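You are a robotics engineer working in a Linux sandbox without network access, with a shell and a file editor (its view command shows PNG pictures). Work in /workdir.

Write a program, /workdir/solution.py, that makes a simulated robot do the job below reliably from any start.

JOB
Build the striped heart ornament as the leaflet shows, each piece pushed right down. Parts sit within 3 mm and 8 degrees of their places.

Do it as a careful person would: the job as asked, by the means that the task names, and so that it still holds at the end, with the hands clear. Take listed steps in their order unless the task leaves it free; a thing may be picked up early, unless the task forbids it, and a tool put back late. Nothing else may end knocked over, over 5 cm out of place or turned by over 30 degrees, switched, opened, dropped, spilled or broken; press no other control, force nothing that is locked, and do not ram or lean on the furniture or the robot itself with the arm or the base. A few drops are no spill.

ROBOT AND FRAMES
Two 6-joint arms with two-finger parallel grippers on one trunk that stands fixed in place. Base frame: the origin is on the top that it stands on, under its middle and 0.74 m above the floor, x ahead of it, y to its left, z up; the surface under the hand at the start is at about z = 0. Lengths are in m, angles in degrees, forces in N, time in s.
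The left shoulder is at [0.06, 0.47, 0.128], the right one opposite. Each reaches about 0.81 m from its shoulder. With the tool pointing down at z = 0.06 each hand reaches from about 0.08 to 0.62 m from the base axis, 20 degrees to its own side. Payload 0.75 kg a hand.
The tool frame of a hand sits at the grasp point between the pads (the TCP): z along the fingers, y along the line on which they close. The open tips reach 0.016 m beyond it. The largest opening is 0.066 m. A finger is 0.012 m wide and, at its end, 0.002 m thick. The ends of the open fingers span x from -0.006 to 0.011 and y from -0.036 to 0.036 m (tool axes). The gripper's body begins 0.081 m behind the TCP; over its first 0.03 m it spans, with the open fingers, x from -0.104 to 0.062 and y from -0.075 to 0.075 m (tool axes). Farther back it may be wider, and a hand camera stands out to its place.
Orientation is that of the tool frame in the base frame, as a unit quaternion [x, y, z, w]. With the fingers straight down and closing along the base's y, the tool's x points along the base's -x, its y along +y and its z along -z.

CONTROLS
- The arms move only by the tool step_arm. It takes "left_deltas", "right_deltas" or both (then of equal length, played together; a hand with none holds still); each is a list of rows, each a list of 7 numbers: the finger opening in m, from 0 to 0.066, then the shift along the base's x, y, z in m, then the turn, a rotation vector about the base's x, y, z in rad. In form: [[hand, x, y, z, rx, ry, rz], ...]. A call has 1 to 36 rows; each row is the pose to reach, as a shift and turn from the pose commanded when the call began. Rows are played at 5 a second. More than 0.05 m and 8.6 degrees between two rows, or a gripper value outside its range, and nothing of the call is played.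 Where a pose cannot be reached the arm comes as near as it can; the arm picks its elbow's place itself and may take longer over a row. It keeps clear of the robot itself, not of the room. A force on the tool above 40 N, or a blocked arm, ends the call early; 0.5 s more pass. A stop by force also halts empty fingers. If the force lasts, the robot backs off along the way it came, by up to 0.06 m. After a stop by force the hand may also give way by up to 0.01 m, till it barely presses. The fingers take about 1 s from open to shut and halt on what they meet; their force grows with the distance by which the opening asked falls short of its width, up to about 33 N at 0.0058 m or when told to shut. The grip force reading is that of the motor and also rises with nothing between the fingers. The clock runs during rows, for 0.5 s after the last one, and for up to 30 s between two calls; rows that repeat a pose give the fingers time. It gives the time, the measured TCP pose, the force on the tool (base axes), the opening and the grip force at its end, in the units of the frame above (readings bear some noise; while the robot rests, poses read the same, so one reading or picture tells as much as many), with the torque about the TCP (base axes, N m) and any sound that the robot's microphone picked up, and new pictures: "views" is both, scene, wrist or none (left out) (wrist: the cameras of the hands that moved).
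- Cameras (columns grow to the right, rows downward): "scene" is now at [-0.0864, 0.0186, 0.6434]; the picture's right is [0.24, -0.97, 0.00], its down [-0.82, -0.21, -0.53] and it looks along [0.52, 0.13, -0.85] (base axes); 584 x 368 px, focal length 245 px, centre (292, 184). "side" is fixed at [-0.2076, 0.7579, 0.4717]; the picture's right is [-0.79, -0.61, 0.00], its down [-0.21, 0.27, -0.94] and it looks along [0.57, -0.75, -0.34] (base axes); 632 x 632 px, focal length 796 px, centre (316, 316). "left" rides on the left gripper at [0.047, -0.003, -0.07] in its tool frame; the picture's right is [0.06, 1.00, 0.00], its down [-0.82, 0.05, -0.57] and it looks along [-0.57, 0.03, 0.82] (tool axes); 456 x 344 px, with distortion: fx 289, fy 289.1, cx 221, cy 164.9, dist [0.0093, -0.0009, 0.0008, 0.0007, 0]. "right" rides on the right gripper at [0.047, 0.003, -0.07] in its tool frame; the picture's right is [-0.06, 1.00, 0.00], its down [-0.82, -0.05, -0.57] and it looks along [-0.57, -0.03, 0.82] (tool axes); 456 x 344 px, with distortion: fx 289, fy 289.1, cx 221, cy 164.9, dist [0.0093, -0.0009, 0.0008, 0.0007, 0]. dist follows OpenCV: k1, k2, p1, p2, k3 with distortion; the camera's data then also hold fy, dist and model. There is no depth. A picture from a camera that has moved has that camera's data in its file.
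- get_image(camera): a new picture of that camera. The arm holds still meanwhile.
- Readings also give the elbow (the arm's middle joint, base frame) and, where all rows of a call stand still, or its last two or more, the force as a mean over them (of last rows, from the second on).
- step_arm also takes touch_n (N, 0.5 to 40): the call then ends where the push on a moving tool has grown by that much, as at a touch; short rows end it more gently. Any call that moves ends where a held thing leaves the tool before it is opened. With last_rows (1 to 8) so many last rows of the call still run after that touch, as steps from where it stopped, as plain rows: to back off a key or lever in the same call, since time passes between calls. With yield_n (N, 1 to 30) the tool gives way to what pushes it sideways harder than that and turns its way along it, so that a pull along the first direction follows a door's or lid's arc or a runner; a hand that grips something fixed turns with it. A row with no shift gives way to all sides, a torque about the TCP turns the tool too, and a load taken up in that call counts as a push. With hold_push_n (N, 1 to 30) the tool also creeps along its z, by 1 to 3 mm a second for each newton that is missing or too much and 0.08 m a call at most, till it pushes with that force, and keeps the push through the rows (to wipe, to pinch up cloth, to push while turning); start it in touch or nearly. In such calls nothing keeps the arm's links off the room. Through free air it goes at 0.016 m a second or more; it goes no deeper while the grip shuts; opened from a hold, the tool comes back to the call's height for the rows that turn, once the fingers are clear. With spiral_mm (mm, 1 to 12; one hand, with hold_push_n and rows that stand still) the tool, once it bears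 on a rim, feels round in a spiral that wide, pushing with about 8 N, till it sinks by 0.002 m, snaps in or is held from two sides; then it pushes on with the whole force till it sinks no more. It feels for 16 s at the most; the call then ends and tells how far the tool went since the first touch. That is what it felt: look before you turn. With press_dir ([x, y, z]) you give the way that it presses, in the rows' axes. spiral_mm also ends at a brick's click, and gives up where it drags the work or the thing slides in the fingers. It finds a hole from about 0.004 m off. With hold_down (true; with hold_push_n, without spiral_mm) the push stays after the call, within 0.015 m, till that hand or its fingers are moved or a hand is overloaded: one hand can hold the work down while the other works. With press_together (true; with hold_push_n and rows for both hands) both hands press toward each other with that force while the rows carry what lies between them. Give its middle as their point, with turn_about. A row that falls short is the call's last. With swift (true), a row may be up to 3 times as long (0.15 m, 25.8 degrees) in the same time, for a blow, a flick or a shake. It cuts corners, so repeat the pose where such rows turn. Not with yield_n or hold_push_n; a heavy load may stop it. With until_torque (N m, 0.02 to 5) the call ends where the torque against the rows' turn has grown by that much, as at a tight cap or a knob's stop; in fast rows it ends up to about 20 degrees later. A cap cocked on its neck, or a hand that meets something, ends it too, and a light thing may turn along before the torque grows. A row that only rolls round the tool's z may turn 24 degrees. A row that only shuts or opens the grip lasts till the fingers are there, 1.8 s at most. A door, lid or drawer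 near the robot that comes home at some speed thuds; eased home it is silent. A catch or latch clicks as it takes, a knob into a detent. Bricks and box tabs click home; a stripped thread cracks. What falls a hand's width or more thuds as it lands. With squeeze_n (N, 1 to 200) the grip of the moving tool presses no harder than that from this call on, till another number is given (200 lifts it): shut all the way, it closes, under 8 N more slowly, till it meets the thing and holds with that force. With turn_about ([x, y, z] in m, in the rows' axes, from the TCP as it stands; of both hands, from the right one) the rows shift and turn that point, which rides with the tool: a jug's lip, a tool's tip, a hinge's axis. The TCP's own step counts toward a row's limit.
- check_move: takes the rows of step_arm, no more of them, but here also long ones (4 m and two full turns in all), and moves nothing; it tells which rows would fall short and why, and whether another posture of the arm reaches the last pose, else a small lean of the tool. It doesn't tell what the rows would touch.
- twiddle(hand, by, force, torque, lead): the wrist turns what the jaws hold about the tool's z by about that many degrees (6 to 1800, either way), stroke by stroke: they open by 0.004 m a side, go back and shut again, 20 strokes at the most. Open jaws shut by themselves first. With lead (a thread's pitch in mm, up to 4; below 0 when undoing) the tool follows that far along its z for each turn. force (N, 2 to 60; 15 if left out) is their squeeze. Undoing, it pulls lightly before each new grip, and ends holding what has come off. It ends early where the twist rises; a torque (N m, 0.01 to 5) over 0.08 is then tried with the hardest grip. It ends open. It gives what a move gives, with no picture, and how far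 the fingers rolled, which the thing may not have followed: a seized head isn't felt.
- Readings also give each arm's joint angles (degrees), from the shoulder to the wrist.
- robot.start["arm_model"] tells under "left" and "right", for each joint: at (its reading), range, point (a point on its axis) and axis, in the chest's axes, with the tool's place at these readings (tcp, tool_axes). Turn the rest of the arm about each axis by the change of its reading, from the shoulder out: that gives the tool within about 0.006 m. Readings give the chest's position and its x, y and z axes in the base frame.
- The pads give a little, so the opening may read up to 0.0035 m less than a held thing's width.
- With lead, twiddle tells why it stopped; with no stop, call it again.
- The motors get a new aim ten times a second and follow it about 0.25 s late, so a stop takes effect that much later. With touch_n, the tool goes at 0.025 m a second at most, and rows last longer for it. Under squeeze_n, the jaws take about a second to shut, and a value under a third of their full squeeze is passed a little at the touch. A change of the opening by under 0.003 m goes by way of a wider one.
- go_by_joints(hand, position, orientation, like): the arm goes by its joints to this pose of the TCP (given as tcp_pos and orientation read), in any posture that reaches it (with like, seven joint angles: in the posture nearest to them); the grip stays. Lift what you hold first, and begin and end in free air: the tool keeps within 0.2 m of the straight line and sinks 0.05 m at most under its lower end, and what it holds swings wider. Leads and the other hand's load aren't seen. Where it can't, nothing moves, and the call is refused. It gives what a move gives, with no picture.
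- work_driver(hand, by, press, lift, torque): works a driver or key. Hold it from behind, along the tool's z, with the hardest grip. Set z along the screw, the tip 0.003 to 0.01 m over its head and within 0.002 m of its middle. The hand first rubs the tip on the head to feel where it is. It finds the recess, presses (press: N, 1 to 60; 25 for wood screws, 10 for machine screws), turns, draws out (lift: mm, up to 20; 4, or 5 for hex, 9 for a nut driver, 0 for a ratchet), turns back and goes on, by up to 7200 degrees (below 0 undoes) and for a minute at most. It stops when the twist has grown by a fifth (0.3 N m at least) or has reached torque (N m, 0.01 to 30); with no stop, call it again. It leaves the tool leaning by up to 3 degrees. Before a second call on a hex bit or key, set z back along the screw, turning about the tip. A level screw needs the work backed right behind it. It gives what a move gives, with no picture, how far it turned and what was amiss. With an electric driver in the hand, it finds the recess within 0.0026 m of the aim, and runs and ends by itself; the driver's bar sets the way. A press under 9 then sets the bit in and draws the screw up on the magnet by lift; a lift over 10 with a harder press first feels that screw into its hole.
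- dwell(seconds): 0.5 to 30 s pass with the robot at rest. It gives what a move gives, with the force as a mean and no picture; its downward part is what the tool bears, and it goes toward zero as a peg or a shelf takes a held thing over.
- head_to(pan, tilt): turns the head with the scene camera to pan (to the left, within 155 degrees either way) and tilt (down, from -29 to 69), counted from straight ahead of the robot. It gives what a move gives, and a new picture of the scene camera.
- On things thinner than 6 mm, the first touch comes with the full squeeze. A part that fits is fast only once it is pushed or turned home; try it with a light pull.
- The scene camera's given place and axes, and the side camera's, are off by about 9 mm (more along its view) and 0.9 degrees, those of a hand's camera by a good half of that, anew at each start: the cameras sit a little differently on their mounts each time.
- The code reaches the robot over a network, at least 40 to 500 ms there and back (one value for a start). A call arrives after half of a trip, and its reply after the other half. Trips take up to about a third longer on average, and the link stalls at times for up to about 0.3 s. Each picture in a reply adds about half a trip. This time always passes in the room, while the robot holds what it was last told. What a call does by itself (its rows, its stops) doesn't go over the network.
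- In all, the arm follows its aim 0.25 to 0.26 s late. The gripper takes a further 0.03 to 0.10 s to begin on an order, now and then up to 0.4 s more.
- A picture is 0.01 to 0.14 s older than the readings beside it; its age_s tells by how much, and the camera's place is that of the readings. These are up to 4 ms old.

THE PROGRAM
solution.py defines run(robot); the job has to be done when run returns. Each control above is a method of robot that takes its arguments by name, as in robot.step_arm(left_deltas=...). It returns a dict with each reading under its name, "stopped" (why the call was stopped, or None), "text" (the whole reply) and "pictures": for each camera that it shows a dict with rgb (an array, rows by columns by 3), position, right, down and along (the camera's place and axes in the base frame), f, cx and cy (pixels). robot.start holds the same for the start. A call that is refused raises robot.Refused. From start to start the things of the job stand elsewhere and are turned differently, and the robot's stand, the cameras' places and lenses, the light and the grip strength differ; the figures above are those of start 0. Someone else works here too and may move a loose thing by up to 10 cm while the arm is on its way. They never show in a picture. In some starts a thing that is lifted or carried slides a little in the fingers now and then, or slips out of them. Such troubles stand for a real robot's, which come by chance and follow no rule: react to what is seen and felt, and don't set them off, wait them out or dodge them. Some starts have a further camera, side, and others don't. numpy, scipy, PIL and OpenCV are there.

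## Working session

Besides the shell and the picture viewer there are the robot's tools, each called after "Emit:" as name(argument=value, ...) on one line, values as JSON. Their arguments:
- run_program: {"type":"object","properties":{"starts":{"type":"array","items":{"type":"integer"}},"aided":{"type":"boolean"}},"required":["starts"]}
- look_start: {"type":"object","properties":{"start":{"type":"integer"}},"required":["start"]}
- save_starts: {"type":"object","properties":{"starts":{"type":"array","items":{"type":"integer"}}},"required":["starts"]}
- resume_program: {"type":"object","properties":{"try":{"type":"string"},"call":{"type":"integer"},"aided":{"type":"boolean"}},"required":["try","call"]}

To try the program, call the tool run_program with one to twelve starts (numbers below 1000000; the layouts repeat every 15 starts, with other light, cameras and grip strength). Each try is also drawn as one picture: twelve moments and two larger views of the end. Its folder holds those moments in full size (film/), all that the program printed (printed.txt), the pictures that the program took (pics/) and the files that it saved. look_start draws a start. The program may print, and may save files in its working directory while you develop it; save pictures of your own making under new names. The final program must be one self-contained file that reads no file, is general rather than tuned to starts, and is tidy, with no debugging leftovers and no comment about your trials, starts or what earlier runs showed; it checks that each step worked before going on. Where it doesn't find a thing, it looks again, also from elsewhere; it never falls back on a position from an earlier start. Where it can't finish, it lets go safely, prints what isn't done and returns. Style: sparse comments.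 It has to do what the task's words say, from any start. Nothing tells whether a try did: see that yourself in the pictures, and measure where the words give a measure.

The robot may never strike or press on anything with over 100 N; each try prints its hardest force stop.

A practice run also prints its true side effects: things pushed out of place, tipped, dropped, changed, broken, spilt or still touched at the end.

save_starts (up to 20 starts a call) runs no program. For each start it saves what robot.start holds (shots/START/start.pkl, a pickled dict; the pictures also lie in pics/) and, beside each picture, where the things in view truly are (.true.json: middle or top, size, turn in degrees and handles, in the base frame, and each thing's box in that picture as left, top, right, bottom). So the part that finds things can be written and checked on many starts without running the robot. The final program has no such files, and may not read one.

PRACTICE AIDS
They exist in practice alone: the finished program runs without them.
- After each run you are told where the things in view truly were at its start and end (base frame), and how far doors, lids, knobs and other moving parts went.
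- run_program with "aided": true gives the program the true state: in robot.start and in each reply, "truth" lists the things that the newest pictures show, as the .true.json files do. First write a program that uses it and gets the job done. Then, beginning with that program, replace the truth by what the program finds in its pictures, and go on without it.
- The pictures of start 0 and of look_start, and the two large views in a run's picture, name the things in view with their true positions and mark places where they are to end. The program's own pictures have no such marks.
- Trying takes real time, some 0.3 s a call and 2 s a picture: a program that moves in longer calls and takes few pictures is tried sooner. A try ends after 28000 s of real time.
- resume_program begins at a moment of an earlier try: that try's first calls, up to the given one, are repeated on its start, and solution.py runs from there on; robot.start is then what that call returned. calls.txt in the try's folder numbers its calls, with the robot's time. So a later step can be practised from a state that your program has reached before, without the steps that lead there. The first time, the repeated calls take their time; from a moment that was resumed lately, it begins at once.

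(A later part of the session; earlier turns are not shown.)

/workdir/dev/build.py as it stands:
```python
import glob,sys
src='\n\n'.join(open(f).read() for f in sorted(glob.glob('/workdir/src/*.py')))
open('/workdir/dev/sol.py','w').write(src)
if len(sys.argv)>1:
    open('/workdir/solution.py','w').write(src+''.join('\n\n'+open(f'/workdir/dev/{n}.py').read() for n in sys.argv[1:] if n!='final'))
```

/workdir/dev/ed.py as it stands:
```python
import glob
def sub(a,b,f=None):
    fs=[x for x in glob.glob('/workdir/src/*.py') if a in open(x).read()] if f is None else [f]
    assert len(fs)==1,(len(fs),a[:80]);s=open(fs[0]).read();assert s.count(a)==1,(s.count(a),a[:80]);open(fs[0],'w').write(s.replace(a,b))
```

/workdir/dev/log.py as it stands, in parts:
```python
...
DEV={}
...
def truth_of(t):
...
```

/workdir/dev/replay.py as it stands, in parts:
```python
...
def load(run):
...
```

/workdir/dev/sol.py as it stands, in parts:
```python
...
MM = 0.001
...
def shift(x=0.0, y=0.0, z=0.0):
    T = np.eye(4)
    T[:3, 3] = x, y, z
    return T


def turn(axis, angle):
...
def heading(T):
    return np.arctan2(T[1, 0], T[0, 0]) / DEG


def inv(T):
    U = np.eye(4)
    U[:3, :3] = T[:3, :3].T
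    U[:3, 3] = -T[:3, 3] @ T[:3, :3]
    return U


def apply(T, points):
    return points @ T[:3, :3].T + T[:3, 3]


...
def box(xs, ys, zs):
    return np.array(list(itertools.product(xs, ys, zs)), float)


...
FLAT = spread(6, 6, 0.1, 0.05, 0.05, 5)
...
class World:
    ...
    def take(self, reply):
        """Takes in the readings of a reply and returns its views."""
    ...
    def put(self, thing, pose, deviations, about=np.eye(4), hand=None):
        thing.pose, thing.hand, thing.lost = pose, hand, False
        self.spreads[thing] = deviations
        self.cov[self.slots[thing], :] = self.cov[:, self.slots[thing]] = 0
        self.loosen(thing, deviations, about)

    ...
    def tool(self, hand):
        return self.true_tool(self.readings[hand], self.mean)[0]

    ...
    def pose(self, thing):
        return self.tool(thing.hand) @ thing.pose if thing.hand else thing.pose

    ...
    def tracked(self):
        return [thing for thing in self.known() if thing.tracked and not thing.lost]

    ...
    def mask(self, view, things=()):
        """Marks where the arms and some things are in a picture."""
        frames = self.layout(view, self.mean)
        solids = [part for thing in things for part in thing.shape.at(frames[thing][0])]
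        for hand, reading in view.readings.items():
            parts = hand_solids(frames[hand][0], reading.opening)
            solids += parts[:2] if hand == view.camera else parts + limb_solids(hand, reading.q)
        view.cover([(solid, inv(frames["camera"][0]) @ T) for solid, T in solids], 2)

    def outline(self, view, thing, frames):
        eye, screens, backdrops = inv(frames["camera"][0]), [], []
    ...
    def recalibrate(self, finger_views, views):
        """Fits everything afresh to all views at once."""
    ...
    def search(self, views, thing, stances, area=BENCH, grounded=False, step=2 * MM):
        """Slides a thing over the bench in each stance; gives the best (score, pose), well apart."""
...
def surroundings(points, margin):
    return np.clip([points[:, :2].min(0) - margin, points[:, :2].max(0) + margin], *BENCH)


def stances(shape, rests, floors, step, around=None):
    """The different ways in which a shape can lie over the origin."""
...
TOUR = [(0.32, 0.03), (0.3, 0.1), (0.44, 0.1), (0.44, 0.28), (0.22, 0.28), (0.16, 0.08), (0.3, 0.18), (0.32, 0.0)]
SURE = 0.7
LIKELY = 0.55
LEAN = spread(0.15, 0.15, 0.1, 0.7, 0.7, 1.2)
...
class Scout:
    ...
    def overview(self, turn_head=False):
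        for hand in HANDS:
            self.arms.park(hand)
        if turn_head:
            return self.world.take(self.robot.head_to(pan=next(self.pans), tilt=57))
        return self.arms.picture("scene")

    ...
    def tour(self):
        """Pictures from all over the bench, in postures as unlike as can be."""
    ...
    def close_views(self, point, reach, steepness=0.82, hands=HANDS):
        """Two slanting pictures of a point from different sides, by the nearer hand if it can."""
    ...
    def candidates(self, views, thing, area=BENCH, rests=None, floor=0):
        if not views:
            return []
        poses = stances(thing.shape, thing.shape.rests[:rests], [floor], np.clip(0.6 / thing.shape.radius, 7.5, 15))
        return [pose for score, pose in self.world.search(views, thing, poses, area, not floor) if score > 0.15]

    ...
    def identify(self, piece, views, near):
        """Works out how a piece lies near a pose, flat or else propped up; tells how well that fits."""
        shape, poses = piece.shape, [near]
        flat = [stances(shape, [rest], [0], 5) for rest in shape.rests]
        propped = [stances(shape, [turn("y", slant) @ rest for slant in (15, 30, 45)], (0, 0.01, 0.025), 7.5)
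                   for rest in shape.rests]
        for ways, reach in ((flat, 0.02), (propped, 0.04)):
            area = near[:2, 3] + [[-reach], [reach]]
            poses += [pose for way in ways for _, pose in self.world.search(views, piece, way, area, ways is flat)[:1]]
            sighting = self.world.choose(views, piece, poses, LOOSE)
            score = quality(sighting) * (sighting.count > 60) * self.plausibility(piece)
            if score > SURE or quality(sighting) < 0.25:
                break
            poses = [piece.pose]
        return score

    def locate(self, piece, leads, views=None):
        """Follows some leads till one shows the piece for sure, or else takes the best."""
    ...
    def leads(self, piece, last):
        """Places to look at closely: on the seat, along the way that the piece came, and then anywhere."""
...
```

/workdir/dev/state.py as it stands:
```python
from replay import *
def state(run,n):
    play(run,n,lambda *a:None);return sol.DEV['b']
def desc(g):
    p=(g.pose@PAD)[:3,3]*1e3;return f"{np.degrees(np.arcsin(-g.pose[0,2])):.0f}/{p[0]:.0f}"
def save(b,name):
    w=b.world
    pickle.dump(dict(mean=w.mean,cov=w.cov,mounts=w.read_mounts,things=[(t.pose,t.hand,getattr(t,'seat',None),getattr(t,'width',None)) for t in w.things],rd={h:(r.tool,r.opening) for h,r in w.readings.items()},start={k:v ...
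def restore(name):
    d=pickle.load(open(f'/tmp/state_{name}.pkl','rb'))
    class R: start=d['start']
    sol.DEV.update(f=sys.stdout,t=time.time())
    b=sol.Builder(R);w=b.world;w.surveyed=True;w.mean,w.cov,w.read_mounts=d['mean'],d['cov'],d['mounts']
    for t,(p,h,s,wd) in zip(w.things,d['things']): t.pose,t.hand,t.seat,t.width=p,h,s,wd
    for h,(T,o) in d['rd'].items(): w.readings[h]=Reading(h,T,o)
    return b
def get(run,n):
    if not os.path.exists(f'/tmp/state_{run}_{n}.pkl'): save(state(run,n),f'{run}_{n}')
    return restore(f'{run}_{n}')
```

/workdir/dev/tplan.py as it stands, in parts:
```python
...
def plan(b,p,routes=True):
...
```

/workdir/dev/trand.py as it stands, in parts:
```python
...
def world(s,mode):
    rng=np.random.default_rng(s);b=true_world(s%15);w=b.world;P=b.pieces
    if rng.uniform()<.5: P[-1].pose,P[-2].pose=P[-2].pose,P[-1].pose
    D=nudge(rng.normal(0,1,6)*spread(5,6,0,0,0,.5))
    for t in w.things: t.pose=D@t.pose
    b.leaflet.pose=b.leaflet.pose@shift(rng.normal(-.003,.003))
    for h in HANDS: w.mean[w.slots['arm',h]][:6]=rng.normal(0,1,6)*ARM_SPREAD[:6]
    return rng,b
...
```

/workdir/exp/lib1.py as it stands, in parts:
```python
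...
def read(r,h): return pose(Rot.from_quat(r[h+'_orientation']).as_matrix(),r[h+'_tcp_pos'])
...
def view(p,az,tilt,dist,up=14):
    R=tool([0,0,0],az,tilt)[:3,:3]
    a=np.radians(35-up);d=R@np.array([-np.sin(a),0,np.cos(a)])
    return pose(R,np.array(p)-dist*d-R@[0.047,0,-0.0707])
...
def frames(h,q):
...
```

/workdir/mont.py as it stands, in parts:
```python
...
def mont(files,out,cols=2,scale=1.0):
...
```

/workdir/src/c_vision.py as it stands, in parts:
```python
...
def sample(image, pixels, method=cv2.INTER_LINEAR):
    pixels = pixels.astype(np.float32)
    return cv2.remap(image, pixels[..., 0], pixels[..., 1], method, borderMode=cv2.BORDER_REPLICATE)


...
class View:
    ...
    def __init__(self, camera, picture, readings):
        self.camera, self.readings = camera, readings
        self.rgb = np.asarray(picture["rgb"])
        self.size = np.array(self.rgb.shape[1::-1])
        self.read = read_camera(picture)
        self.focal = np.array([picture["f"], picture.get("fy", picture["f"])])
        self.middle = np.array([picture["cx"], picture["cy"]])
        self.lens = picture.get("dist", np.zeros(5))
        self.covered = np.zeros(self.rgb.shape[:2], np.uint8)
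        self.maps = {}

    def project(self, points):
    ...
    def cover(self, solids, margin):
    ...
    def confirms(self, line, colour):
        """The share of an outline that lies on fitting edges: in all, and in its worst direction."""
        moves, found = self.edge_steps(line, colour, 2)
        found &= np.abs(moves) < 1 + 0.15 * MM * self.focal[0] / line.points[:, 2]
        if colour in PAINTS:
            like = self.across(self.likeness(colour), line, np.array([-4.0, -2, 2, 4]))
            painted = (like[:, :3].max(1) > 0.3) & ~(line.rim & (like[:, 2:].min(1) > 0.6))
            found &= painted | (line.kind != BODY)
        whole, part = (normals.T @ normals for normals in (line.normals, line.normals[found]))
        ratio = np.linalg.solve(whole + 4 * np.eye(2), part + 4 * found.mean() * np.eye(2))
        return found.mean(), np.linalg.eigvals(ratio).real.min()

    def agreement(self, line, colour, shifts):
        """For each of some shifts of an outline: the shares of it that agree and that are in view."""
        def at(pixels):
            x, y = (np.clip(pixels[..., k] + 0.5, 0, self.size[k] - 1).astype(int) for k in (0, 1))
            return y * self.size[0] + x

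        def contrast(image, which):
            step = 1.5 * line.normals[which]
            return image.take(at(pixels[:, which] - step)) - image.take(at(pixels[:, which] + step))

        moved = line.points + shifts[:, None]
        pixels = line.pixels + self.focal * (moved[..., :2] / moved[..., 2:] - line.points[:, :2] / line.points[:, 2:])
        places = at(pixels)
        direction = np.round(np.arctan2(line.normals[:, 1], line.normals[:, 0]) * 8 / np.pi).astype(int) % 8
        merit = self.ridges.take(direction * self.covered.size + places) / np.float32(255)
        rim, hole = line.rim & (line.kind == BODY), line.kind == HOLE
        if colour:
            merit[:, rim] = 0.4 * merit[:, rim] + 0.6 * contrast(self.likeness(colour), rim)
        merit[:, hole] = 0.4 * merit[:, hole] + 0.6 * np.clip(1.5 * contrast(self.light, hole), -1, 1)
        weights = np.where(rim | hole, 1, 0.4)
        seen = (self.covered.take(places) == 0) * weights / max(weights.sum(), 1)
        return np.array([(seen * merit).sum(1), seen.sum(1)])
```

View /workdir/v/m.png

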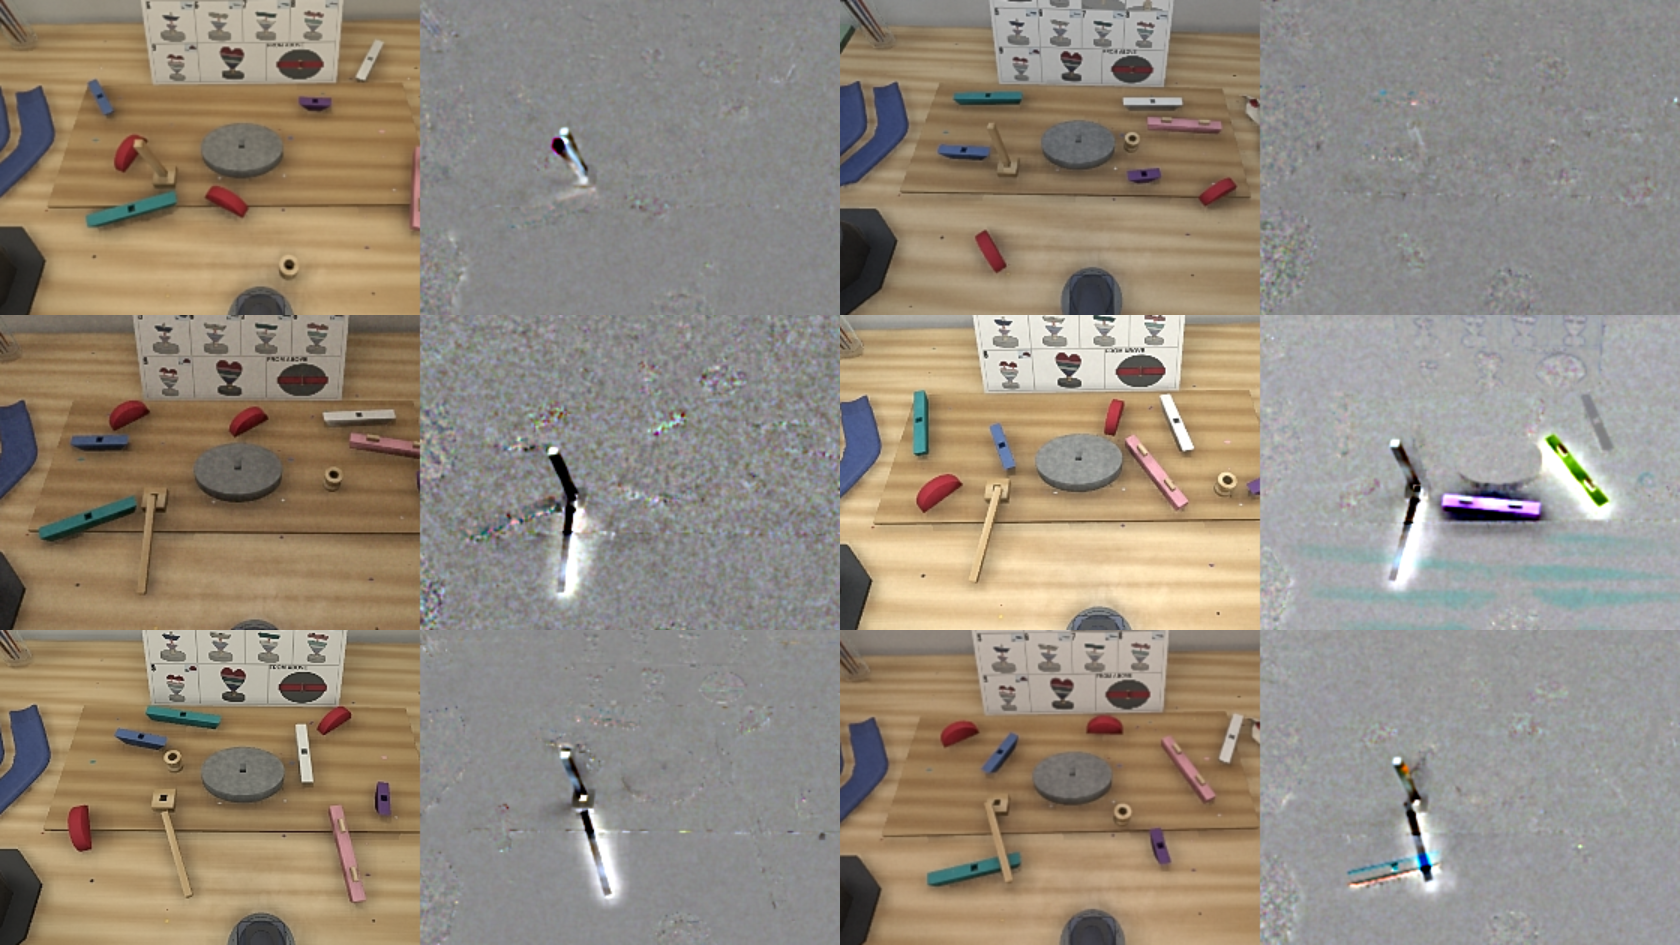

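```bash
cd /workdir/dev && python3 - <<'E'
from ed import sub
sub('''        lift = np.array([0, 0, np.mean([T[2, 3] for T in stances])])
        cells''','''        lifts = np.array([0.03 * round(T[2, 3] / 0.03 - 0.5) + 0.015 for T in stances])
        cells''')
sub('''        found = []
        for tile in box(*[np.arange(low + 10 * step, high + 10 * step, 21 * step) for low, high in area.T], [0]):
''','''        found, tiles = [], box(*[np.arange(low + 10 * step, high + 10 * step, 21 * step) for low, high in area.T], [0])
        for tile, lift in itertools.product(tiles, set(lifts)):
''')
sub("apply(eye, tile + cells + lift))","apply(eye, tile + cells + [0, 0, lift]))")
sub("for stance in stances if len(shifts) else ():","for stance in np.array(stances)[lifts == lift] if len(shifts) else ():")
sub('''    def smoothed(self):
''','''    def fade(self, backdrop):
        """Blurs away what looks as it did in the uncovered part of an earlier view from the same place."""
        ratio = cv2.blur(np.log((self.smoothed() + 30) / (backdrop.smoothed() + 30)), (3, 3))
        changed = (np.abs(ratio - np.median(ratio)).max(2) > 0.07) | (backdrop.covered > 0)
        kept = cv2.blur(cv2.dilate(np.float32(changed), np.ones((11, 11))), (5, 5))[..., None]
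        self.rgb = kept * self.rgb + (1 - kept) * cv2.GaussianBlur(self.smoothed(), (0, 0), 8)

    def smoothed(self):
''')
sub('''    def locate(self, piece, leads, views=None):''','''    def locate(self, piece, leads, views, closely=False):''')
sub('''            shown = views or self.close_views(near[:3, 3], 0.23 if self.world.surveyed else 0.3) + self.overview()
            score = self.identify(piece, shown, near)
''','''            close = self.close_views(near[:3, 3], 0.23 if self.world.surveyed else 0.3) if closely else []
            score = self.identify(piece, close + views, near)
''')
sub('''    def leads(self, piece, last):''','''    def leads(self, piece, last, scene):''')
sub('''            views, area = self.overview(), surroundings(ends, 0.14)
            if piece.colour:
                yield from self.candidates(views, piece, area)[:2]
''','''            views, area = list(scene), surroundings(ends, 0.14)
            yield from self.candidates(scene, piece, area)[:2]
            if piece.origin is not None:
                yield piece.origin
''')
sub('''        yield from self.candidates(self.overview(), piece)[:2]
        yield from self.candidates(self.tour(), piece)[:4]
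''','''        yield from self.candidates(scene, piece)[:2]
        yield from self.candidates(self.tour() + scene, piece)[:4]
''')
sub('''        self.world.surveyed = self.dowel.pose is not None
        self.locate(piece, self.leads(piece, last))
''','''        self.world.surveyed = self.dowel.pose is not None
        scene = self.overview()
        if last is not None:
            scene[0].fade(self.backdrop)
        self.locate(piece, self.leads(piece, last, scene), scene, closely=True)
''')
sub('''            world.put(self.holder, foot @ turn("z", heading(self.dowel.pose)), FLAT)
        world.recalibrate(self.finger_views, views)
''','''            world.put(self.holder, foot @ turn("z", heading(self.dowel.pose)), FLAT)
        world.recalibrate(self.finger_views, views)
        self.backdrop = scene[0]
        world.mask(self.backdrop, world.tracked())
''')
sub('''        self.pans = itertools.cycle((0, 15, -15))
''','''        self.pans, self.backdrop = itertools.cycle((0, 15, -15)), None
''')
sub("piece.origin = tool = self.world.tool(plan.hand)","piece.origin, tool = self.world.pose(piece), self.world.tool(plan.hand)")
E
python3 build.py; cat > t16.py <<'E'
from state import *
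ims=[]
for s in sys.argv[1:]:
    run=f'029_start{s}';n=[int(l.split()[0]) for l in open(f'/workdir/runs/{run}/log.txt') if '== find do' in l][0]
    b=get(run,n);w=b.world;L=load(run);p=b.dowel;last=p.pose;sol.DEV['r']=r=type('R',(),{})();r.n=0;r.last=L[n+1][2];r.base=[t for t in L[0][2]['truth'] if 'oval' in t['name']][0]
    origin=p.pose=shift(z=.0705)@b.holder.pose;p.lost=False
    k=[i for i,x in enumerate(L) if x[0]=='head_to'][0];back,=w.take(L[k][2]);w.mask(back,w.tracked());p.pose=None
    w.take(L[n-1][2]);scene=w.take(L[n+1][2]);scene[0].fade(back);ims.append(np.uint8(scene[0].rgb)[...,::-1].copy())
    area=surroundings(np.array([last[:3,3],origin[:3,3]]),.14);t=time.time()
    def show(views,area):
        c=w.search(views,p,stances(p.shape,p.shape.rests,[0],7.5),area,True)
        for sc,T in c[:3]: p.pose=T;print('   %.2f'%sc,sol.truth_of(p),'%.0fs'%(time.time()-t));p.pose=None
        return c
    print(s,'scene');c=show(scene,area)
    views=scene+w.take(L[n+2][2])+w.take(L[n+3][2]);print(' close');show(views,area)
    for near in c[0][1],origin: p.pose=None;b.identify(p,views,near)
    print(time.time()-t)
mont(ims,f'/workdir/v/m{s}.png',2)
E
(python3 t16.py 90 92 94 95 > /tmp/a.txt 2>&1 & python3 t16.py 91 93 96 97 > /tmp/b.txt 2>&1; wait); cat /tmp/a.txt /tmp/b.txt | sed 's/  */ /g'
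```

```text
Traceback (most recent call last):
 File "/workdir/dev/t16.py", line 9, in <module>
 area=surroundings(np.array([last[:3,3],origin[:3,3]]),.14);t=time.time()
 ~~~~^^^^^^
TypeError: 'NoneType' object is not subscriptable
Traceback (most recent call last):
 File "/workdir/dev/t16.py", line 9, in <module>
 area=surroundings(np.array([last[:3,3],origin[:3,3]]),.14);t=time.time()
 ~~~~^^^^^^
TypeError: 'NoneType' object is not subscriptable
```

```bash
cd /workdir/dev && sed -i 's/np.array(\[last\[:3,3\],origin\[:3,3\]\])/np.array([origin[:3,3]])/' t16.py; (python3 t16.py 90 92 94 95 > /tmp/a.txt 2>&1 & python3 t16.py 91 93 96 97 > /tmp/b.txt 2>&1; wait); cat /tmp/a.txt /tmp/b.txt | sed 's/  */ /g'
```

```text
90 scene
 0.28 do[78. 14.5 15. ] lean[ 0. 57.3] yaw23.0 T[-68 147 97] t10 y0 2s
 0.27 do[-42. 52.5 15.1] lean[ 7.5 56.8] yaw23.0 T[-68 147 97] t10 y0 2s
 0.26 do[54. 10.5 47.1] lean[ 0. 57.3] yaw23.0 T[-68 147 97] t10 y0 2s
 close
 0.26 do[-132. 178.6 6.3] lean[-14.8 55.3] yaw23.0 T[-68 147 97] t10 y0 9s
 0.22 do[-115.9 234.6 6.3] lean[ 0. 57.3] yaw23.0 T[-68 147 97] t10 y0 9s
 0.22 do[68. 10.5 15. ] lean[ 7.5 56.8] yaw23.0 T[-68 147 97] t10 y0 9s
0 choose do -> 381:36/9 do[77.5 25.1 14.5] lean[-0.7 57.2] yaw19.6 T[-68 147 97] t10 y0
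0 identify do -> 0.225 do[77.5 25.1 14.5] lean[-0.7 57.2] yaw19.6 T[-68 147 97] t10 y0
0 choose do -> 481:55/45 do[-73.9 139.6 85.2] lean[ 1.3 10.4] yaw-36.4 T[-68 147 97] t10 y0
0 choose do -> 571:93/91 do[-69.3 145.7 103.2] lean[-10.4 0.1] yaw89.7 T[-68 147 97] t10 y0
0 identify do -> 0.923 do[-69.3 145.7 103.2] lean[-10.4 0.1] yaw89.7 T[-68 147 97] t10 y0
25.481528997421265
92 scene
 0.31 do[-55.7 144.6 89.7] lean[0. 0.] yaw-22.5 T[-55 145 90] t0 y-2 3s
 0.28 do[ -9.7 164.6 15.2] lean[49.6 28.6] yaw-84.1 T[-55 145 90] t0 y-2 3s
 0.28 do[78.2 22.6 15.2] lean[ 0. 57.3] yaw-84.1 T[-55 145 90] t0 y-2 3s
 close
 0.36 do[-55.7 144.6 89.7] lean[0. 0.] yaw90.0 T[-55 145 90] t0 y-2 10s
 0.23 do[-57.8 40.6 15.2] lean[ 7.5 56.8] yaw-84.1 T[-55 145 90] t0 y-2 10s
 0.22 do[78.2 20.6 15.2] lean[ 0. 57.3] yaw-84.1 T[-55 145 90] t0 y-2 10s
0 choose do -> 478:92/91 do[-56. 144.4 91.3] lean[0.3 0.2] yaw87.8 T[-55 145 90] t0 y-2
0 identify do -> 0.916 do[-56. 144.4 91.3] lean[0.3 0.2] yaw87.8 T[-55 145 90] t0 y-2
0 choose do -> 478:92/91 do[-56. 144.5 91.5] lean[0.2 0.1] yaw-2.1 T[-55 145 90] t0 y-2
0 identify do -> 0.916 do[-56. 144.5 91.5] lean[0.2 0.1] yaw-2.1 T[-55 145 90] t0 y-2
11.345071077346802
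94 scene
 0.32 do[-62.7 4.2 15.2] lean[28.5 49.7] yaw58.8 T[-61 150 90] t7 y0 2s
 0.29 do[77.3 6.6 15.1] lean[-0.1 57.3] yaw58.8 T[-61 150 90] t7 y0 2s
 0.28 do[-58.8 40.2 15.2] lean[ 7.3 56.8] yaw58.8 T[-61 150 90] t7 y0 2s
 close
 0.25 do[-62.7 4.2 15.2] lean[28.5 49.7] yaw58.8 T[-61 150 90] t7 y0 11s
 0.24 do[-58.8 52.2 15.2] lean[ 7.3 56.8] yaw58.8 T[-61 150 90] t7 y0 11s
 0.24 do[67.3 10.5 15.1] lean[ 7.3 56.8] yaw58.8 T[-61 150 90] t7 y0 11s
0 choose do -> 228:49/43 do[-64.6 -6.6 128.9] lean[3.5 1.2] yaw-69.2 T[-61 150 90] t7 y0
0 choose do -> 172:88/38 do[-87.6 -32.8 96.3] lean[-28.5 5.4] yaw-77.4 T[-61 150 90] t7 y0
0 identify do -> 0.632 do[-87.6 -32.8 96.3] lean[-28.5 5.4] yaw-77.4 T[-61 150 90] t7 y0
0 choose do -> 559:42/35 do[-49.2 149.2 90.8] lean[-5.3 3.1] yaw-85.9 T[-61 150 90] t7 y0
0 choose do -> 557:81/71 do[-63.3 146.6 88.9] lean[-2.5 7.5] yaw0.1 T[-61 150 90] t7 y0
0 identify do -> 0.759 do[-63.3 146.6 88.9] lean[-2.5 7.5] yaw0.1 T[-61 150 90] t7 y0
44.862054109573364
95 scene
 0.27 do[-58.5 47.9 15.2] lean[ 7.1 56.9] yaw75.4 T[-59 150 90] t5 y0 3s
 0.26 do[-68.3 13.8 15.2] lean[-7.9 56.8] yaw75.4 T[-59 150 90] t5 y0 3s
 0.26 do[75.7 14.8 15. ] lean[-0.4 57.3] yaw75.4 T[-59 150 90] t5 y0 3s
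 close
 0.22 do[-58.5 47.9 15.2] lean[ 7.1 56.9] yaw75.4 T[-59 150 90] t5 y0 11s
 0.21 do[-119.4 167.4 6.3] lean[-0.4 57.3] yaw75.4 T[-59 150 90] t5 y0 11s
 0.20 do[-66.3 7.8 15.2] lean[-7.9 56.8] yaw75.4 T[-59 150 90] t5 y0 11s
0 choose do -> 457:60/42 do[-59. 48.2 16.1] lean[ 0.2 57.2] yaw80.2 T[-59 150 90] t5 y0
0 choose do -> 209:78/56 do[-94.8 23.5 106.6] lean[-25.4 5.2] yaw76.6 T[-59 150 90] t5 y0
0 identify do -> 0.668 do[-94.8 23.5 106.6] lean[-25.4 5.2] yaw76.6 T[-59 150 90] t5 y0
0 choose do -> 467:81/79 do[-59. 150.7 90.8] lean[-2.3 4. ] yaw-89.5 T[-59 150 90] t5 y0
0 identify do -> 0.800 do[-59. 150.7 90.8] lean[-2.3 4. ] yaw-89.5 T[-59 150 90] t5 y0
27.598040103912354
91 scene
 0.35 do[-114.9 152. 6.2] lean[57.3 0.4] yaw-64.7 T[-137 145 22] t102 y0 3s
 0.30 do[-158.9 151.8 6.1] lean[57.3 0.4] yaw-64.7 T[-137 145 22] t102 y0 3s
 0.30 do[-123.3 228. 6.2] lean[-0.4 57.3] yaw-64.7 T[-137 145 22] t102 y0 3s
 close
 0.35 do[-130.9 151.9 6.2] lean[57.3 0.4] yaw-64.7 T[-137 145 22] t102 y0 10s
 0.23 do[-56. 4.4 15.2] lean[21.6 53.1] yaw-64.7 T[-137 145 22] t102 y0 10s
 0.23 do[-120.3 64. 6.1] lean[-0.4 57.3] yaw-64.7 T[-137 145 22] t102 y0 10s
0 choose do -> 361:73/66 do[-130.7 151.7 7. ] lean[56.8 1.3] yaw-31.7 T[-137 145 22] t102 y0
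0 choose do -> 524:81/74 do[-136.1 145. 24.7] lean[-56.2 0.1] yaw-86.7 T[-137 145 22] t102 y0
0 identify do -> 0.774 do[-136.1 145. 24.7] lean[-56.2 0.1] yaw-86.7 T[-137 145 22] t102 y0
0 choose do -> 508:35/28 do[-33.1 143.4 75.3] lean[13.9 8.7] yaw-14.7 T[-137 145 22] t102 y0
0 choose do -> 599:52/39 do[-101.6 144.6 31. ] lean[-51.9 -7.3] yaw88.9 T[-137 145 22] t102 y0
0 identify do -> 0.000 do[-101.6 144.6 31. ] lean[-51.9 -7.3] yaw88.9 T[-137 145 22] t102 y0
46.09716606140137
93 scene
 0.41 do[-132. 160.5 6.3] lean[-56.8 7.3] yaw63.5 T[-136 152 22] t102 y-10 3s
 0.41 do[-109.7 68.6 15.2] lean[-0.2 57.3] yaw63.5 T[-136 152 22] t102 y-10 3s
 0.36 do[-121.5 6.5 6.2] lean[-0.2 57.3] yaw63.5 T[-136 152 22] t102 y-10 3s
 close
 0.39 do[-136. 154.5 6.3] lean[-56.8 7.3] yaw63.5 T[-136 152 22] t102 y-10 11s
 0.32 do[-117.5 4.5 6.2] lean[-0.2 57.3] yaw63.5 T[-136 152 22] t102 y-10 11s
 0.31 do[-117.7 68.5 6.2] lean[-0.2 57.3] yaw63.5 T[-136 152 22] t102 y-10 11s
0 choose do -> 508:69/51 do[-131. 157. 15.6] lean[-55.3 10.4] yaw-39.3 T[-136 152 22] t102 y-10
0 choose do -> 501:76/72 do[-130.8 157.1 15. ] lean[-55.3 10.5] yaw-39.1 T[-136 152 22] t102 y-10
0 identify do -> 0.000 do[-130.8 157.1 15. ] lean[-55.3 10.5] yaw-39.1 T[-136 152 22] t102 y-10
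0 choose do -> 488:48/42 do[-43.1 129.4 89.6] lean[ 1.6 -0.2] yaw-66.9 T[-136 152 22] t102 y-10
0 choose do -> 488:58/50 do[-90. 137.7 15.7] lean[ 56.1 -10.2] yaw-58.0 T[-136 152 22] t102 y-10
0 identify do -> 0.539 do[-90. 137.7 15.7] lean[ 56.1 -10.2] yaw-58.0 T[-136 152 22] t102 y-10
51.897395610809326
96 scene
 0.52 do[-154.7 113.9 6.2] lean[53. 21.8] yaw41.5 T[-153 112 12] t94 y21 3s
 0.46 do[-110.7 131.8 6.2] lean[53. 21.8] yaw41.5 T[-153 112 12] t94 y21 3s
 0.40 do[-122.7 123.8 80.7] lean[ 0. -0.] yaw-60.2 T[-153 112 12] t94 y21 3s
 close
 0.40 do[-150.7 115.9 6.2] lean[53. 21.8] yaw41.5 T[-153 112 12] t94 y21 13s
 0.38 do[-106.7 131.8 15.2] lean[53. 21.8] yaw41.5 T[-153 112 12] t94 y21 13s
 0.24 do[68.9 7.2 15. ] lean[ 7.7 56.8] yaw41.5 T[-153 112 12] t94 y21 13s
0 choose do -> 432:83/79 do[-154.6 111. 13.9] lean[53.3 20.7] yaw30.5 T[-153 112 12] t94 y21
0 identify do -> 0.811 do[-154.6 111. 13.9] lean[53.3 20.7] yaw30.5 T[-153 112 12] t94 y21
0 choose do -> 445:38/36 do[-54. 135.4 79.1] lean[ 4.7 -11.3] yaw86.6 T[-153 112 12] t94 y21
0 choose do -> 536:50/39 do[-92.8 139.3 27.6] lean[-48.9 -23.3] yaw-74.3 T[-153 112 12] t94 y21
0 identify do -> 0.441 do[-92.8 139.3 27.6] lean[-48.9 -23.3] yaw-74.3 T[-153 112 12] t94 y21
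34.17926526069641
97 scene
 0.40 do[-123.7 141.7 6.2] lean[53.2 21.4] yaw-89.2 T[-134 132 32] t93 y-78 3s
 0.30 do[79.2 27.6 15.1] lean[ 0.6 57.3] yaw-89.2 T[-134 132 32] t93 y-78 3s
 0.30 do[-135.8 123.8 80.7] lean[0. 0.] yaw-60.6 T[-134 132 32] t93 y-78 3s
 close
 0.38 do[-125.7 141.7 6.2] lean[53.2 21.4] yaw-89.2 T[-134 132 32] t93 y-78 9s
 0.24 do[69.2 25.7 15.1] lean[ 8. 56.7] yaw-89.2 T[-134 132 32] t93 y-78 9s
 0.24 do[-122.6 51.6 6.2] lean[ 0.6 57.3] yaw-89.2 T[-134 132 32] t93 y-78 9s
0 choose do -> 312:85/84 do[-126.2 138.7 12.2] lean[53.8 19.7] yaw14.4 T[-134 132 32] t93 y-78
0 choose do -> 352:77/72 do[-125.1 138.9 14. ] lean[53.7 20. ] yaw20.3 T[-134 132 32] t93 y-78
0 identify do -> 0.000 do[-125.1 138.9 14. ] lean[53.7 20. ] yaw20.3 T[-134 132 32] t93 y-78
0 choose do -> 531:31/21 do[-51.9 141.8 94.1] lean[13.1 -1.2] yaw79.2 T[-134 132 32] t93 y-78
0 choose do -> 476:68/64 do[-94.1 149.1 25.7] lean[52.2 21.1] yaw68.4 T[-134 132 32] t93 y-78
0 identify do -> 0.663 do[-94.1 149.1 25.7] lean[52.2 21.1] yaw68.4 T[-134 132 32] t93 y-78
48.89109992980957
```

```bash
cd /workdir/dev && python3 - <<'E'
from ed import sub
s=open('/workdir/src/c_vision.py').read();a=s.index('    def fade(');b=s.index('    def smoothed(')
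sub(s[a:b],'''    def heed_changes(self, earlier, also):
        """Leaves out of account what looks as in an earlier view from the same place, but for a marked part."""
        ratio = cv2.blur(np.log((self.smoothed() + 30) / (earlier.smoothed() + 30)), (3, 3))
        self.heeded = cv2.dilate(also | (np.abs(ratio - np.median(ratio)).max(2) > 0.06), np.ones((5, 5), np.uint8))

''')
sub('''        self.maps = {}
''','''        self.heeded = 1 - self.covered
        self.maps = {}
''')
sub('''        found &= np.abs(moves) < 1 + 0.15 * MM * self.focal[0] / line.points[:, 2]
''','''        found &= np.abs(moves) < 1 + 0.15 * MM * self.focal[0] / line.points[:, 2]
        found &= sample(self.heeded, line.pixels[None])[0] > 0
''')
sub("return np.array([(seen * merit).sum(1), seen.sum(1)])","return np.array([(seen * merit * self.heeded.take(places)).sum(1), seen.sum(1)])")
sub('''        if last is not None:
            scene[0].fade(self.backdrop)
''','''        if last is not None and piece in self.footprints:
            scene[0].heed_changes(self.first_scene, self.footprints[piece])
''')
sub('''        self.backdrop = scene[0]
        world.mask(self.backdrop, world.tracked())
''','''        self.first_scene, self.footprints = scene[0], {thing: world.mask(scene[0], [thing]) for thing in world.tracked()}
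''')
sub('''        self.pans, self.backdrop = itertools.cycle((0, 15, -15)), None
''','''        self.pans = itertools.cycle((0, 15, -15))
        self.first_scene, self.footprints = None, {}
''')
sub('''        view.cover([(solid, inv(frames["camera"][0]) @ T) for solid, T in solids], 2)
''','''        view.cover([(solid, inv(frames["camera"][0]) @ T) for solid, T in solids], 2)
        return view.covered
''')
sub('''for slant in (15, 30, 45)], (0, 0.01, 0.025), 7.5)
''','''for slant in SLANTS], (0, 0.009, 0.018, 0.027), 7.5)
''')
sub('''SURE = 0.7
''','''SLANTS = (3, 8, 13, 20, 30, 45)
SURE = 0.7
''')
E
python3 build.py; cat > t16.py <<'E'
from state import *
ims=[]
for s in sys.argv[1:]:
    run=f'029_start{s}';n=[int(l.split()[0]) for l in open(f'/workdir/runs/{run}/log.txt') if '== find do' in l][0]
    b=get(run,n);w=b.world;L=load(run);p=b.dowel;last=p.pose;sol.DEV['r']=r=type('R',(),{})();r.n=0;r.last=L[n+1][2];r.base=[t for t in L[0][2]['truth'] if 'oval' in t['name']][0]
    origin=p.pose=shift(z=.0705)@b.holder.pose;p.lost=False
    k=[i for i,x in enumerate(L) if x[0]=='head_to'][0];back,=w.take(L[k][2]);fp=w.mask(back,[p]);p.pose=None
    w.take(L[n-1][2]);scene=w.take(L[n+1][2]);scene[0].heed_changes(back,fp);ims.append(np.uint8(scene[0].rgb*(.4+.6*scene[0].heeded[...,None]))[...,::-1].copy())
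    area=surroundings(np.array([origin[:3,3]]),.14);t=time.time()
    def show(views,area):
        c=w.search(views,p,stances(p.shape,p.shape.rests,[0],7.5),area,True)
        for sc,T in c[:2]: p.pose=T;print('   %.2f'%sc,sol.truth_of(p),'%.0fs'%(time.time()-t));p.pose=None
        return c
    print(s,'scene');c=show(scene,area)
    calls={'91':(40,41),'93':(66,67),'96':(44,45),'97':(44,45)}.get(s)
    views=[v for k in calls or (n+2,n+3) for v in w.take(L[k][2])]+scene
    for near in [c[0][1]]+[origin]*(not calls): p.pose=None;b.identify(p,views,near)
    print(len(views),time.time()-t)
mont(ims,f'/workdir/v/m{s}.png',2)
E
(python3 t16.py 90 92 94 95 > /tmp/a.txt 2>&1 & python3 t16.py 91 93 96 97 > /tmp/b.txt 2>&1; wait); cat /tmp/a.txt /tmp/b.txt | sed 's/  */ /g'
```

```text
90 scene
 0.14 do[-16. 172.5 15.2] lean[45.5 34.9] yaw23.0 T[-68 147 97] t10 y0 3s
 0.11 do[-139.9 296.6 6.4] lean[-21.9 52.9] yaw23.0 T[-68 147 97] t10 y0 3s
0 choose do -> 349:44/41 do[-18.7 172.3 12.4] lean[45. 34.3] yaw-43.7 T[-68 147 97] t10 y0
0 choose do -> 537:79/57 do[-63. 147.5 83.7] lean[-5.8 5.6] yaw87.7 T[-68 147 97] t10 y0
0 identify do -> 0.679 do[-63. 147.5 83.7] lean[-5.8 5.6] yaw87.7 T[-68 147 97] t10 y0
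0 choose do -> 471:48/38 do[-60. 149.6 82.3] lean[-7. 3.8] yaw-50.8 T[-68 147 97] t10 y0
0 choose do -> 528:93/91 do[-68.8 145.4 99.9] lean[-9.5 1.5] yaw-0.8 T[-68 147 97] t10 y0
0 identify do -> 0.921 do[-68.8 145.4 99.9] lean[-9.5 1.5] yaw-0.8 T[-68 147 97] t10 y0
3 110.9687249660492
92 scene
 0.31 do[-55.7 144.6 89.7] lean[0. 0.] yaw-22.5 T[-55 145 90] t0 y-2 4s
 0.28 do[ -9.7 164.6 15.2] lean[49.6 28.6] yaw-84.1 T[-55 145 90] t0 y-2 4s
0 choose do -> 478:92/91 do[-56. 144.4 91.3] lean[0.3 0.2] yaw87.8 T[-55 145 90] t0 y-2
0 identify do -> 0.916 do[-56. 144.4 91.3] lean[0.3 0.2] yaw87.8 T[-55 145 90] t0 y-2
0 choose do -> 478:92/91 do[-56. 144.5 91.5] lean[0.2 0.1] yaw-2.1 T[-55 145 90] t0 y-2
0 identify do -> 0.916 do[-56. 144.5 91.5] lean[0.2 0.1] yaw-2.1 T[-55 145 90] t0 y-2
3 6.158098936080933
94 scene
 0.19 do[-25.2 176.3 15.3] lean[45.4 35. ] yaw58.8 T[-61 150 90] t7 y0 4s
 0.19 do[-69. 158.1 89.8] lean[ 0.1 -0. ] yaw-74.9 T[-61 150 90] t7 y0 4s
0 choose do -> 434:50/38 do[-36.9 153. 73.6] lean[-2.8 8.2] yaw-33.0 T[-61 150 90] t7 y0
0 choose do -> 541:87/85 do[-61.6 149.9 91.2] lean[-4.9 4.5] yaw0.1 T[-61 150 90] t7 y0
0 identify do -> 0.859 do[-61.6 149.9 91.2] lean[-4.9 4.5] yaw0.1 T[-61 150 90] t7 y0
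0 choose do -> 532:39/33 do[-63.9 144.4 88.3] lean[0.3 1.4] yaw-87.3 T[-61 150 90] t7 y0
0 choose do -> 541:87/85 do[-61.7 149.7 91.5] lean[-4.9 4.5] yaw0.1 T[-61 150 90] t7 y0
0 identify do -> 0.857 do[-61.7 149.7 91.5] lean[-4.9 4.5] yaw0.1 T[-61 150 90] t7 y0
3 117.69737076759338
95 scene
 0.17 do[ 12.5 188.4 15.1] lean[49.4 29. ] yaw75.4 T[-59 150 90] t5 y0 3s
 0.16 do[-15.3 172.1 89.6] lean[ 0.1 -0. ] yaw-59.6 T[-59 150 90] t5 y0 3s
0 choose do -> 243:24/15 do[ 6.2 193.5 -1.3] lean[46.7 33.1] yaw-45.4 T[-59 150 90] t5 y0
0 identify do -> 0.000 do[ 6.2 193.5 -1.3] lean[46.7 33.1] yaw-45.4 T[-59 150 90] t5 y0
0 choose do -> 468:82/79 do[-58.4 150.7 90.8] lean[-2.8 3.9] yaw-89.9 T[-59 150 90] t5 y0
0 identify do -> 0.808 do[-58.4 150.7 90.8] lean[-2.8 3.9] yaw-89.9 T[-59 150 90] t5 y0
3 4.439807415008545
91 scene
 0.35 do[-114.9 152. 6.2] lean[57.3 0.4] yaw-64.7 T[-137 145 22] t102 y0 3s
 0.29 do[-164.9 151.7 6.1] lean[57.3 0.4] yaw-64.7 T[-137 145 22] t102 y0 3s
0 choose do -> 394:80/57 do[-128.2 136.1 13.6] lean[56. -0.1] yaw82.5 T[-137 145 22] t102 y0
0 choose do -> 397:80/57 do[-128.7 135.9 14. ] lean[56. -0.1] yaw81.5 T[-137 145 22] t102 y0
0 identify do -> 0.000 do[-128.7 135.9 14. ] lean[56. -0.1] yaw81.5 T[-137 145 22] t102 y0
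2 40.70128631591797
93 scene
 0.41 do[-132. 160.5 6.3] lean[-56.8 7.3] yaw63.5 T[-136 152 22] t102 y-10 3s
 0.38 do[-109.7 68.6 15.2] lean[-0.2 57.3] yaw63.5 T[-136 152 22] t102 y-10 3s
0 choose do -> 403:86/64 do[-135.4 144.8 9.8] lean[-55.1 10. ] yaw83.7 T[-136 152 22] t102 y-10
0 choose do -> 405:87/68 do[-148.7 147.4 7.5] lean[-55.2 10.5] yaw82.8 T[-136 152 22] t102 y-10
0 identify do -> 0.000 do[-148.7 147.4 7.5] lean[-55.2 10.5] yaw82.8 T[-136 152 22] t102 y-10
2 41.46297264099121
96 scene
 0.52 do[-154.7 113.9 6.2] lean[53. 21.8] yaw41.5 T[-153 112 12] t94 y21 3s
 0.46 do[-110.7 131.8 6.2] lean[53. 21.8] yaw41.5 T[-153 112 12] t94 y21 3s
0 choose do -> 387:94/91 do[-154.9 112.9 13.2] lean[53.2 20.8] yaw-86.9 T[-153 112 12] t94 y21
0 identify do -> 0.924 do[-154.9 112.9 13.2] lean[53.2 20.8] yaw-86.9 T[-153 112 12] t94 y21
2 3.83501935005188
97 scene
 0.40 do[-123.7 141.7 6.2] lean[53.2 21.4] yaw-89.2 T[-134 132 32] t93 y-78 4s
 0.30 do[-135.8 123.8 80.7] lean[0. 0.] yaw-60.6 T[-134 132 32] t93 y-78 4s
0 choose do -> 228:80/77 do[-120.5 141.4 5.6] lean[53.7 19.8] yaw39.7 T[-134 132 32] t93 y-78
0 choose do -> 220:84/69 do[-122. 139.9 6.8] lean[53.7 19.8] yaw30.1 T[-134 132 32] t93 y-78
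0 identify do -> 0.000 do[-122. 139.9 6.8] lean[53.7 19.8] yaw30.1 T[-134 132 32] t93 y-78
2 41.684123277664185
```

```bash
cd /workdir/dev && sed -i "s/calls={.*}.get(s)/calls={'91':(39,40,41),'93':(65,66,67),'96':(43,44,45),'97':(39,40,41)}.get(s)/" t16.py; (python3 t16.py 91 93 > /tmp/a.txt 2>&1 & python3 t16.py 96 97 > /tmp/b.txt 2>&1; wait); cat /tmp/a.txt /tmp/b.txt | sed 's/  */ /g'; python3 - <<'E'
from replay import *
ims=[]
for s,cs in {'91':(39,40,41),'93':(65,66,67),'97':(39,40,41)}.items():
    L=load('029_start'+s)
    ims+=[p['rgb'][...,::-1].copy() for c in cs for p in L[c][2]['pictures'].values()]
mont(ims,'/workdir/v/m.png',4)
E
```

```text
91 scene
 0.35 do[-114.9 152. 6.2] lean[57.3 0.4] yaw-64.7 T[-137 145 22] t102 y0 3s
 0.29 do[-164.9 151.7 6.1] lean[57.3 0.4] yaw-64.7 T[-137 145 22] t102 y0 3s
0 choose do -> 583:79/57 do[-124.8 149.5 16.1] lean[56. 0.] yaw-33.0 T[-137 145 22] t102 y0
0 choose do -> 580:78/47 do[-124.1 149.7 15.7] lean[56. -0.] yaw-32.3 T[-137 145 22] t102 y0
0 identify do -> 0.000 do[-124.1 149.7 15.7] lean[56. -0.] yaw-32.3 T[-137 145 22] t102 y0
3 45.411503314971924
93 scene
 0.41 do[-132. 160.5 6.3] lean[-56.8 7.3] yaw63.5 T[-136 152 22] t102 y-10 4s
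 0.38 do[-109.7 68.6 15.2] lean[-0.2 57.3] yaw63.5 T[-136 152 22] t102 y-10 4s
0 choose do -> 577:73/59 do[-131.1 157.6 13. ] lean[-55.2 10.2] yaw-32.3 T[-136 152 22] t102 y-10
0 choose do -> 578:73/61 do[-131.3 157.9 12.9] lean[-55.2 10.2] yaw-32.4 T[-136 152 22] t102 y-10
0 identify do -> 0.000 do[-131.3 157.9 12.9] lean[-55.2 10.2] yaw-32.4 T[-136 152 22] t102 y-10
3 45.68476581573486
96 scene
 0.52 do[-154.7 113.9 6.2] lean[53. 21.8] yaw41.5 T[-153 112 12] t94 y21 4s
 0.46 do[-110.7 131.8 6.2] lean[53. 21.8] yaw41.5 T[-153 112 12] t94 y21 4s
0 choose do -> 583:86/81 do[-154.4 113.1 13.9] lean[53.3 20.7] yaw76.4 T[-153 112 12] t94 y21
0 identify do -> 0.833 do[-154.4 113.1 13.9] lean[53.3 20.7] yaw76.4 T[-153 112 12] t94 y21
3 5.134176015853882
97 scene
 0.40 do[-123.7 141.7 6.2] lean[53.2 21.4] yaw-89.2 T[-134 132 32] t93 y-78 4s
 0.30 do[-135.8 123.8 80.7] lean[0. 0.] yaw-60.6 T[-134 132 32] t93 y-78 4s
0 choose do -> 425:69/62 do[-123.9 139.6 8.9] lean[53.2 21.2] yaw7.1 T[-134 132 32] t93 y-78
0 choose do -> 412:85/82 do[-124.1 139.4 10.5] lean[53.5 20.5] yaw-6.4 T[-134 132 32] t93 y-78
0 identify do -> 0.000 do[-124.1 139.4 10.5] lean[53.5 20.5] yaw-6.4 T[-134 132 32] t93 y-78
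3 68.3960325717926
```

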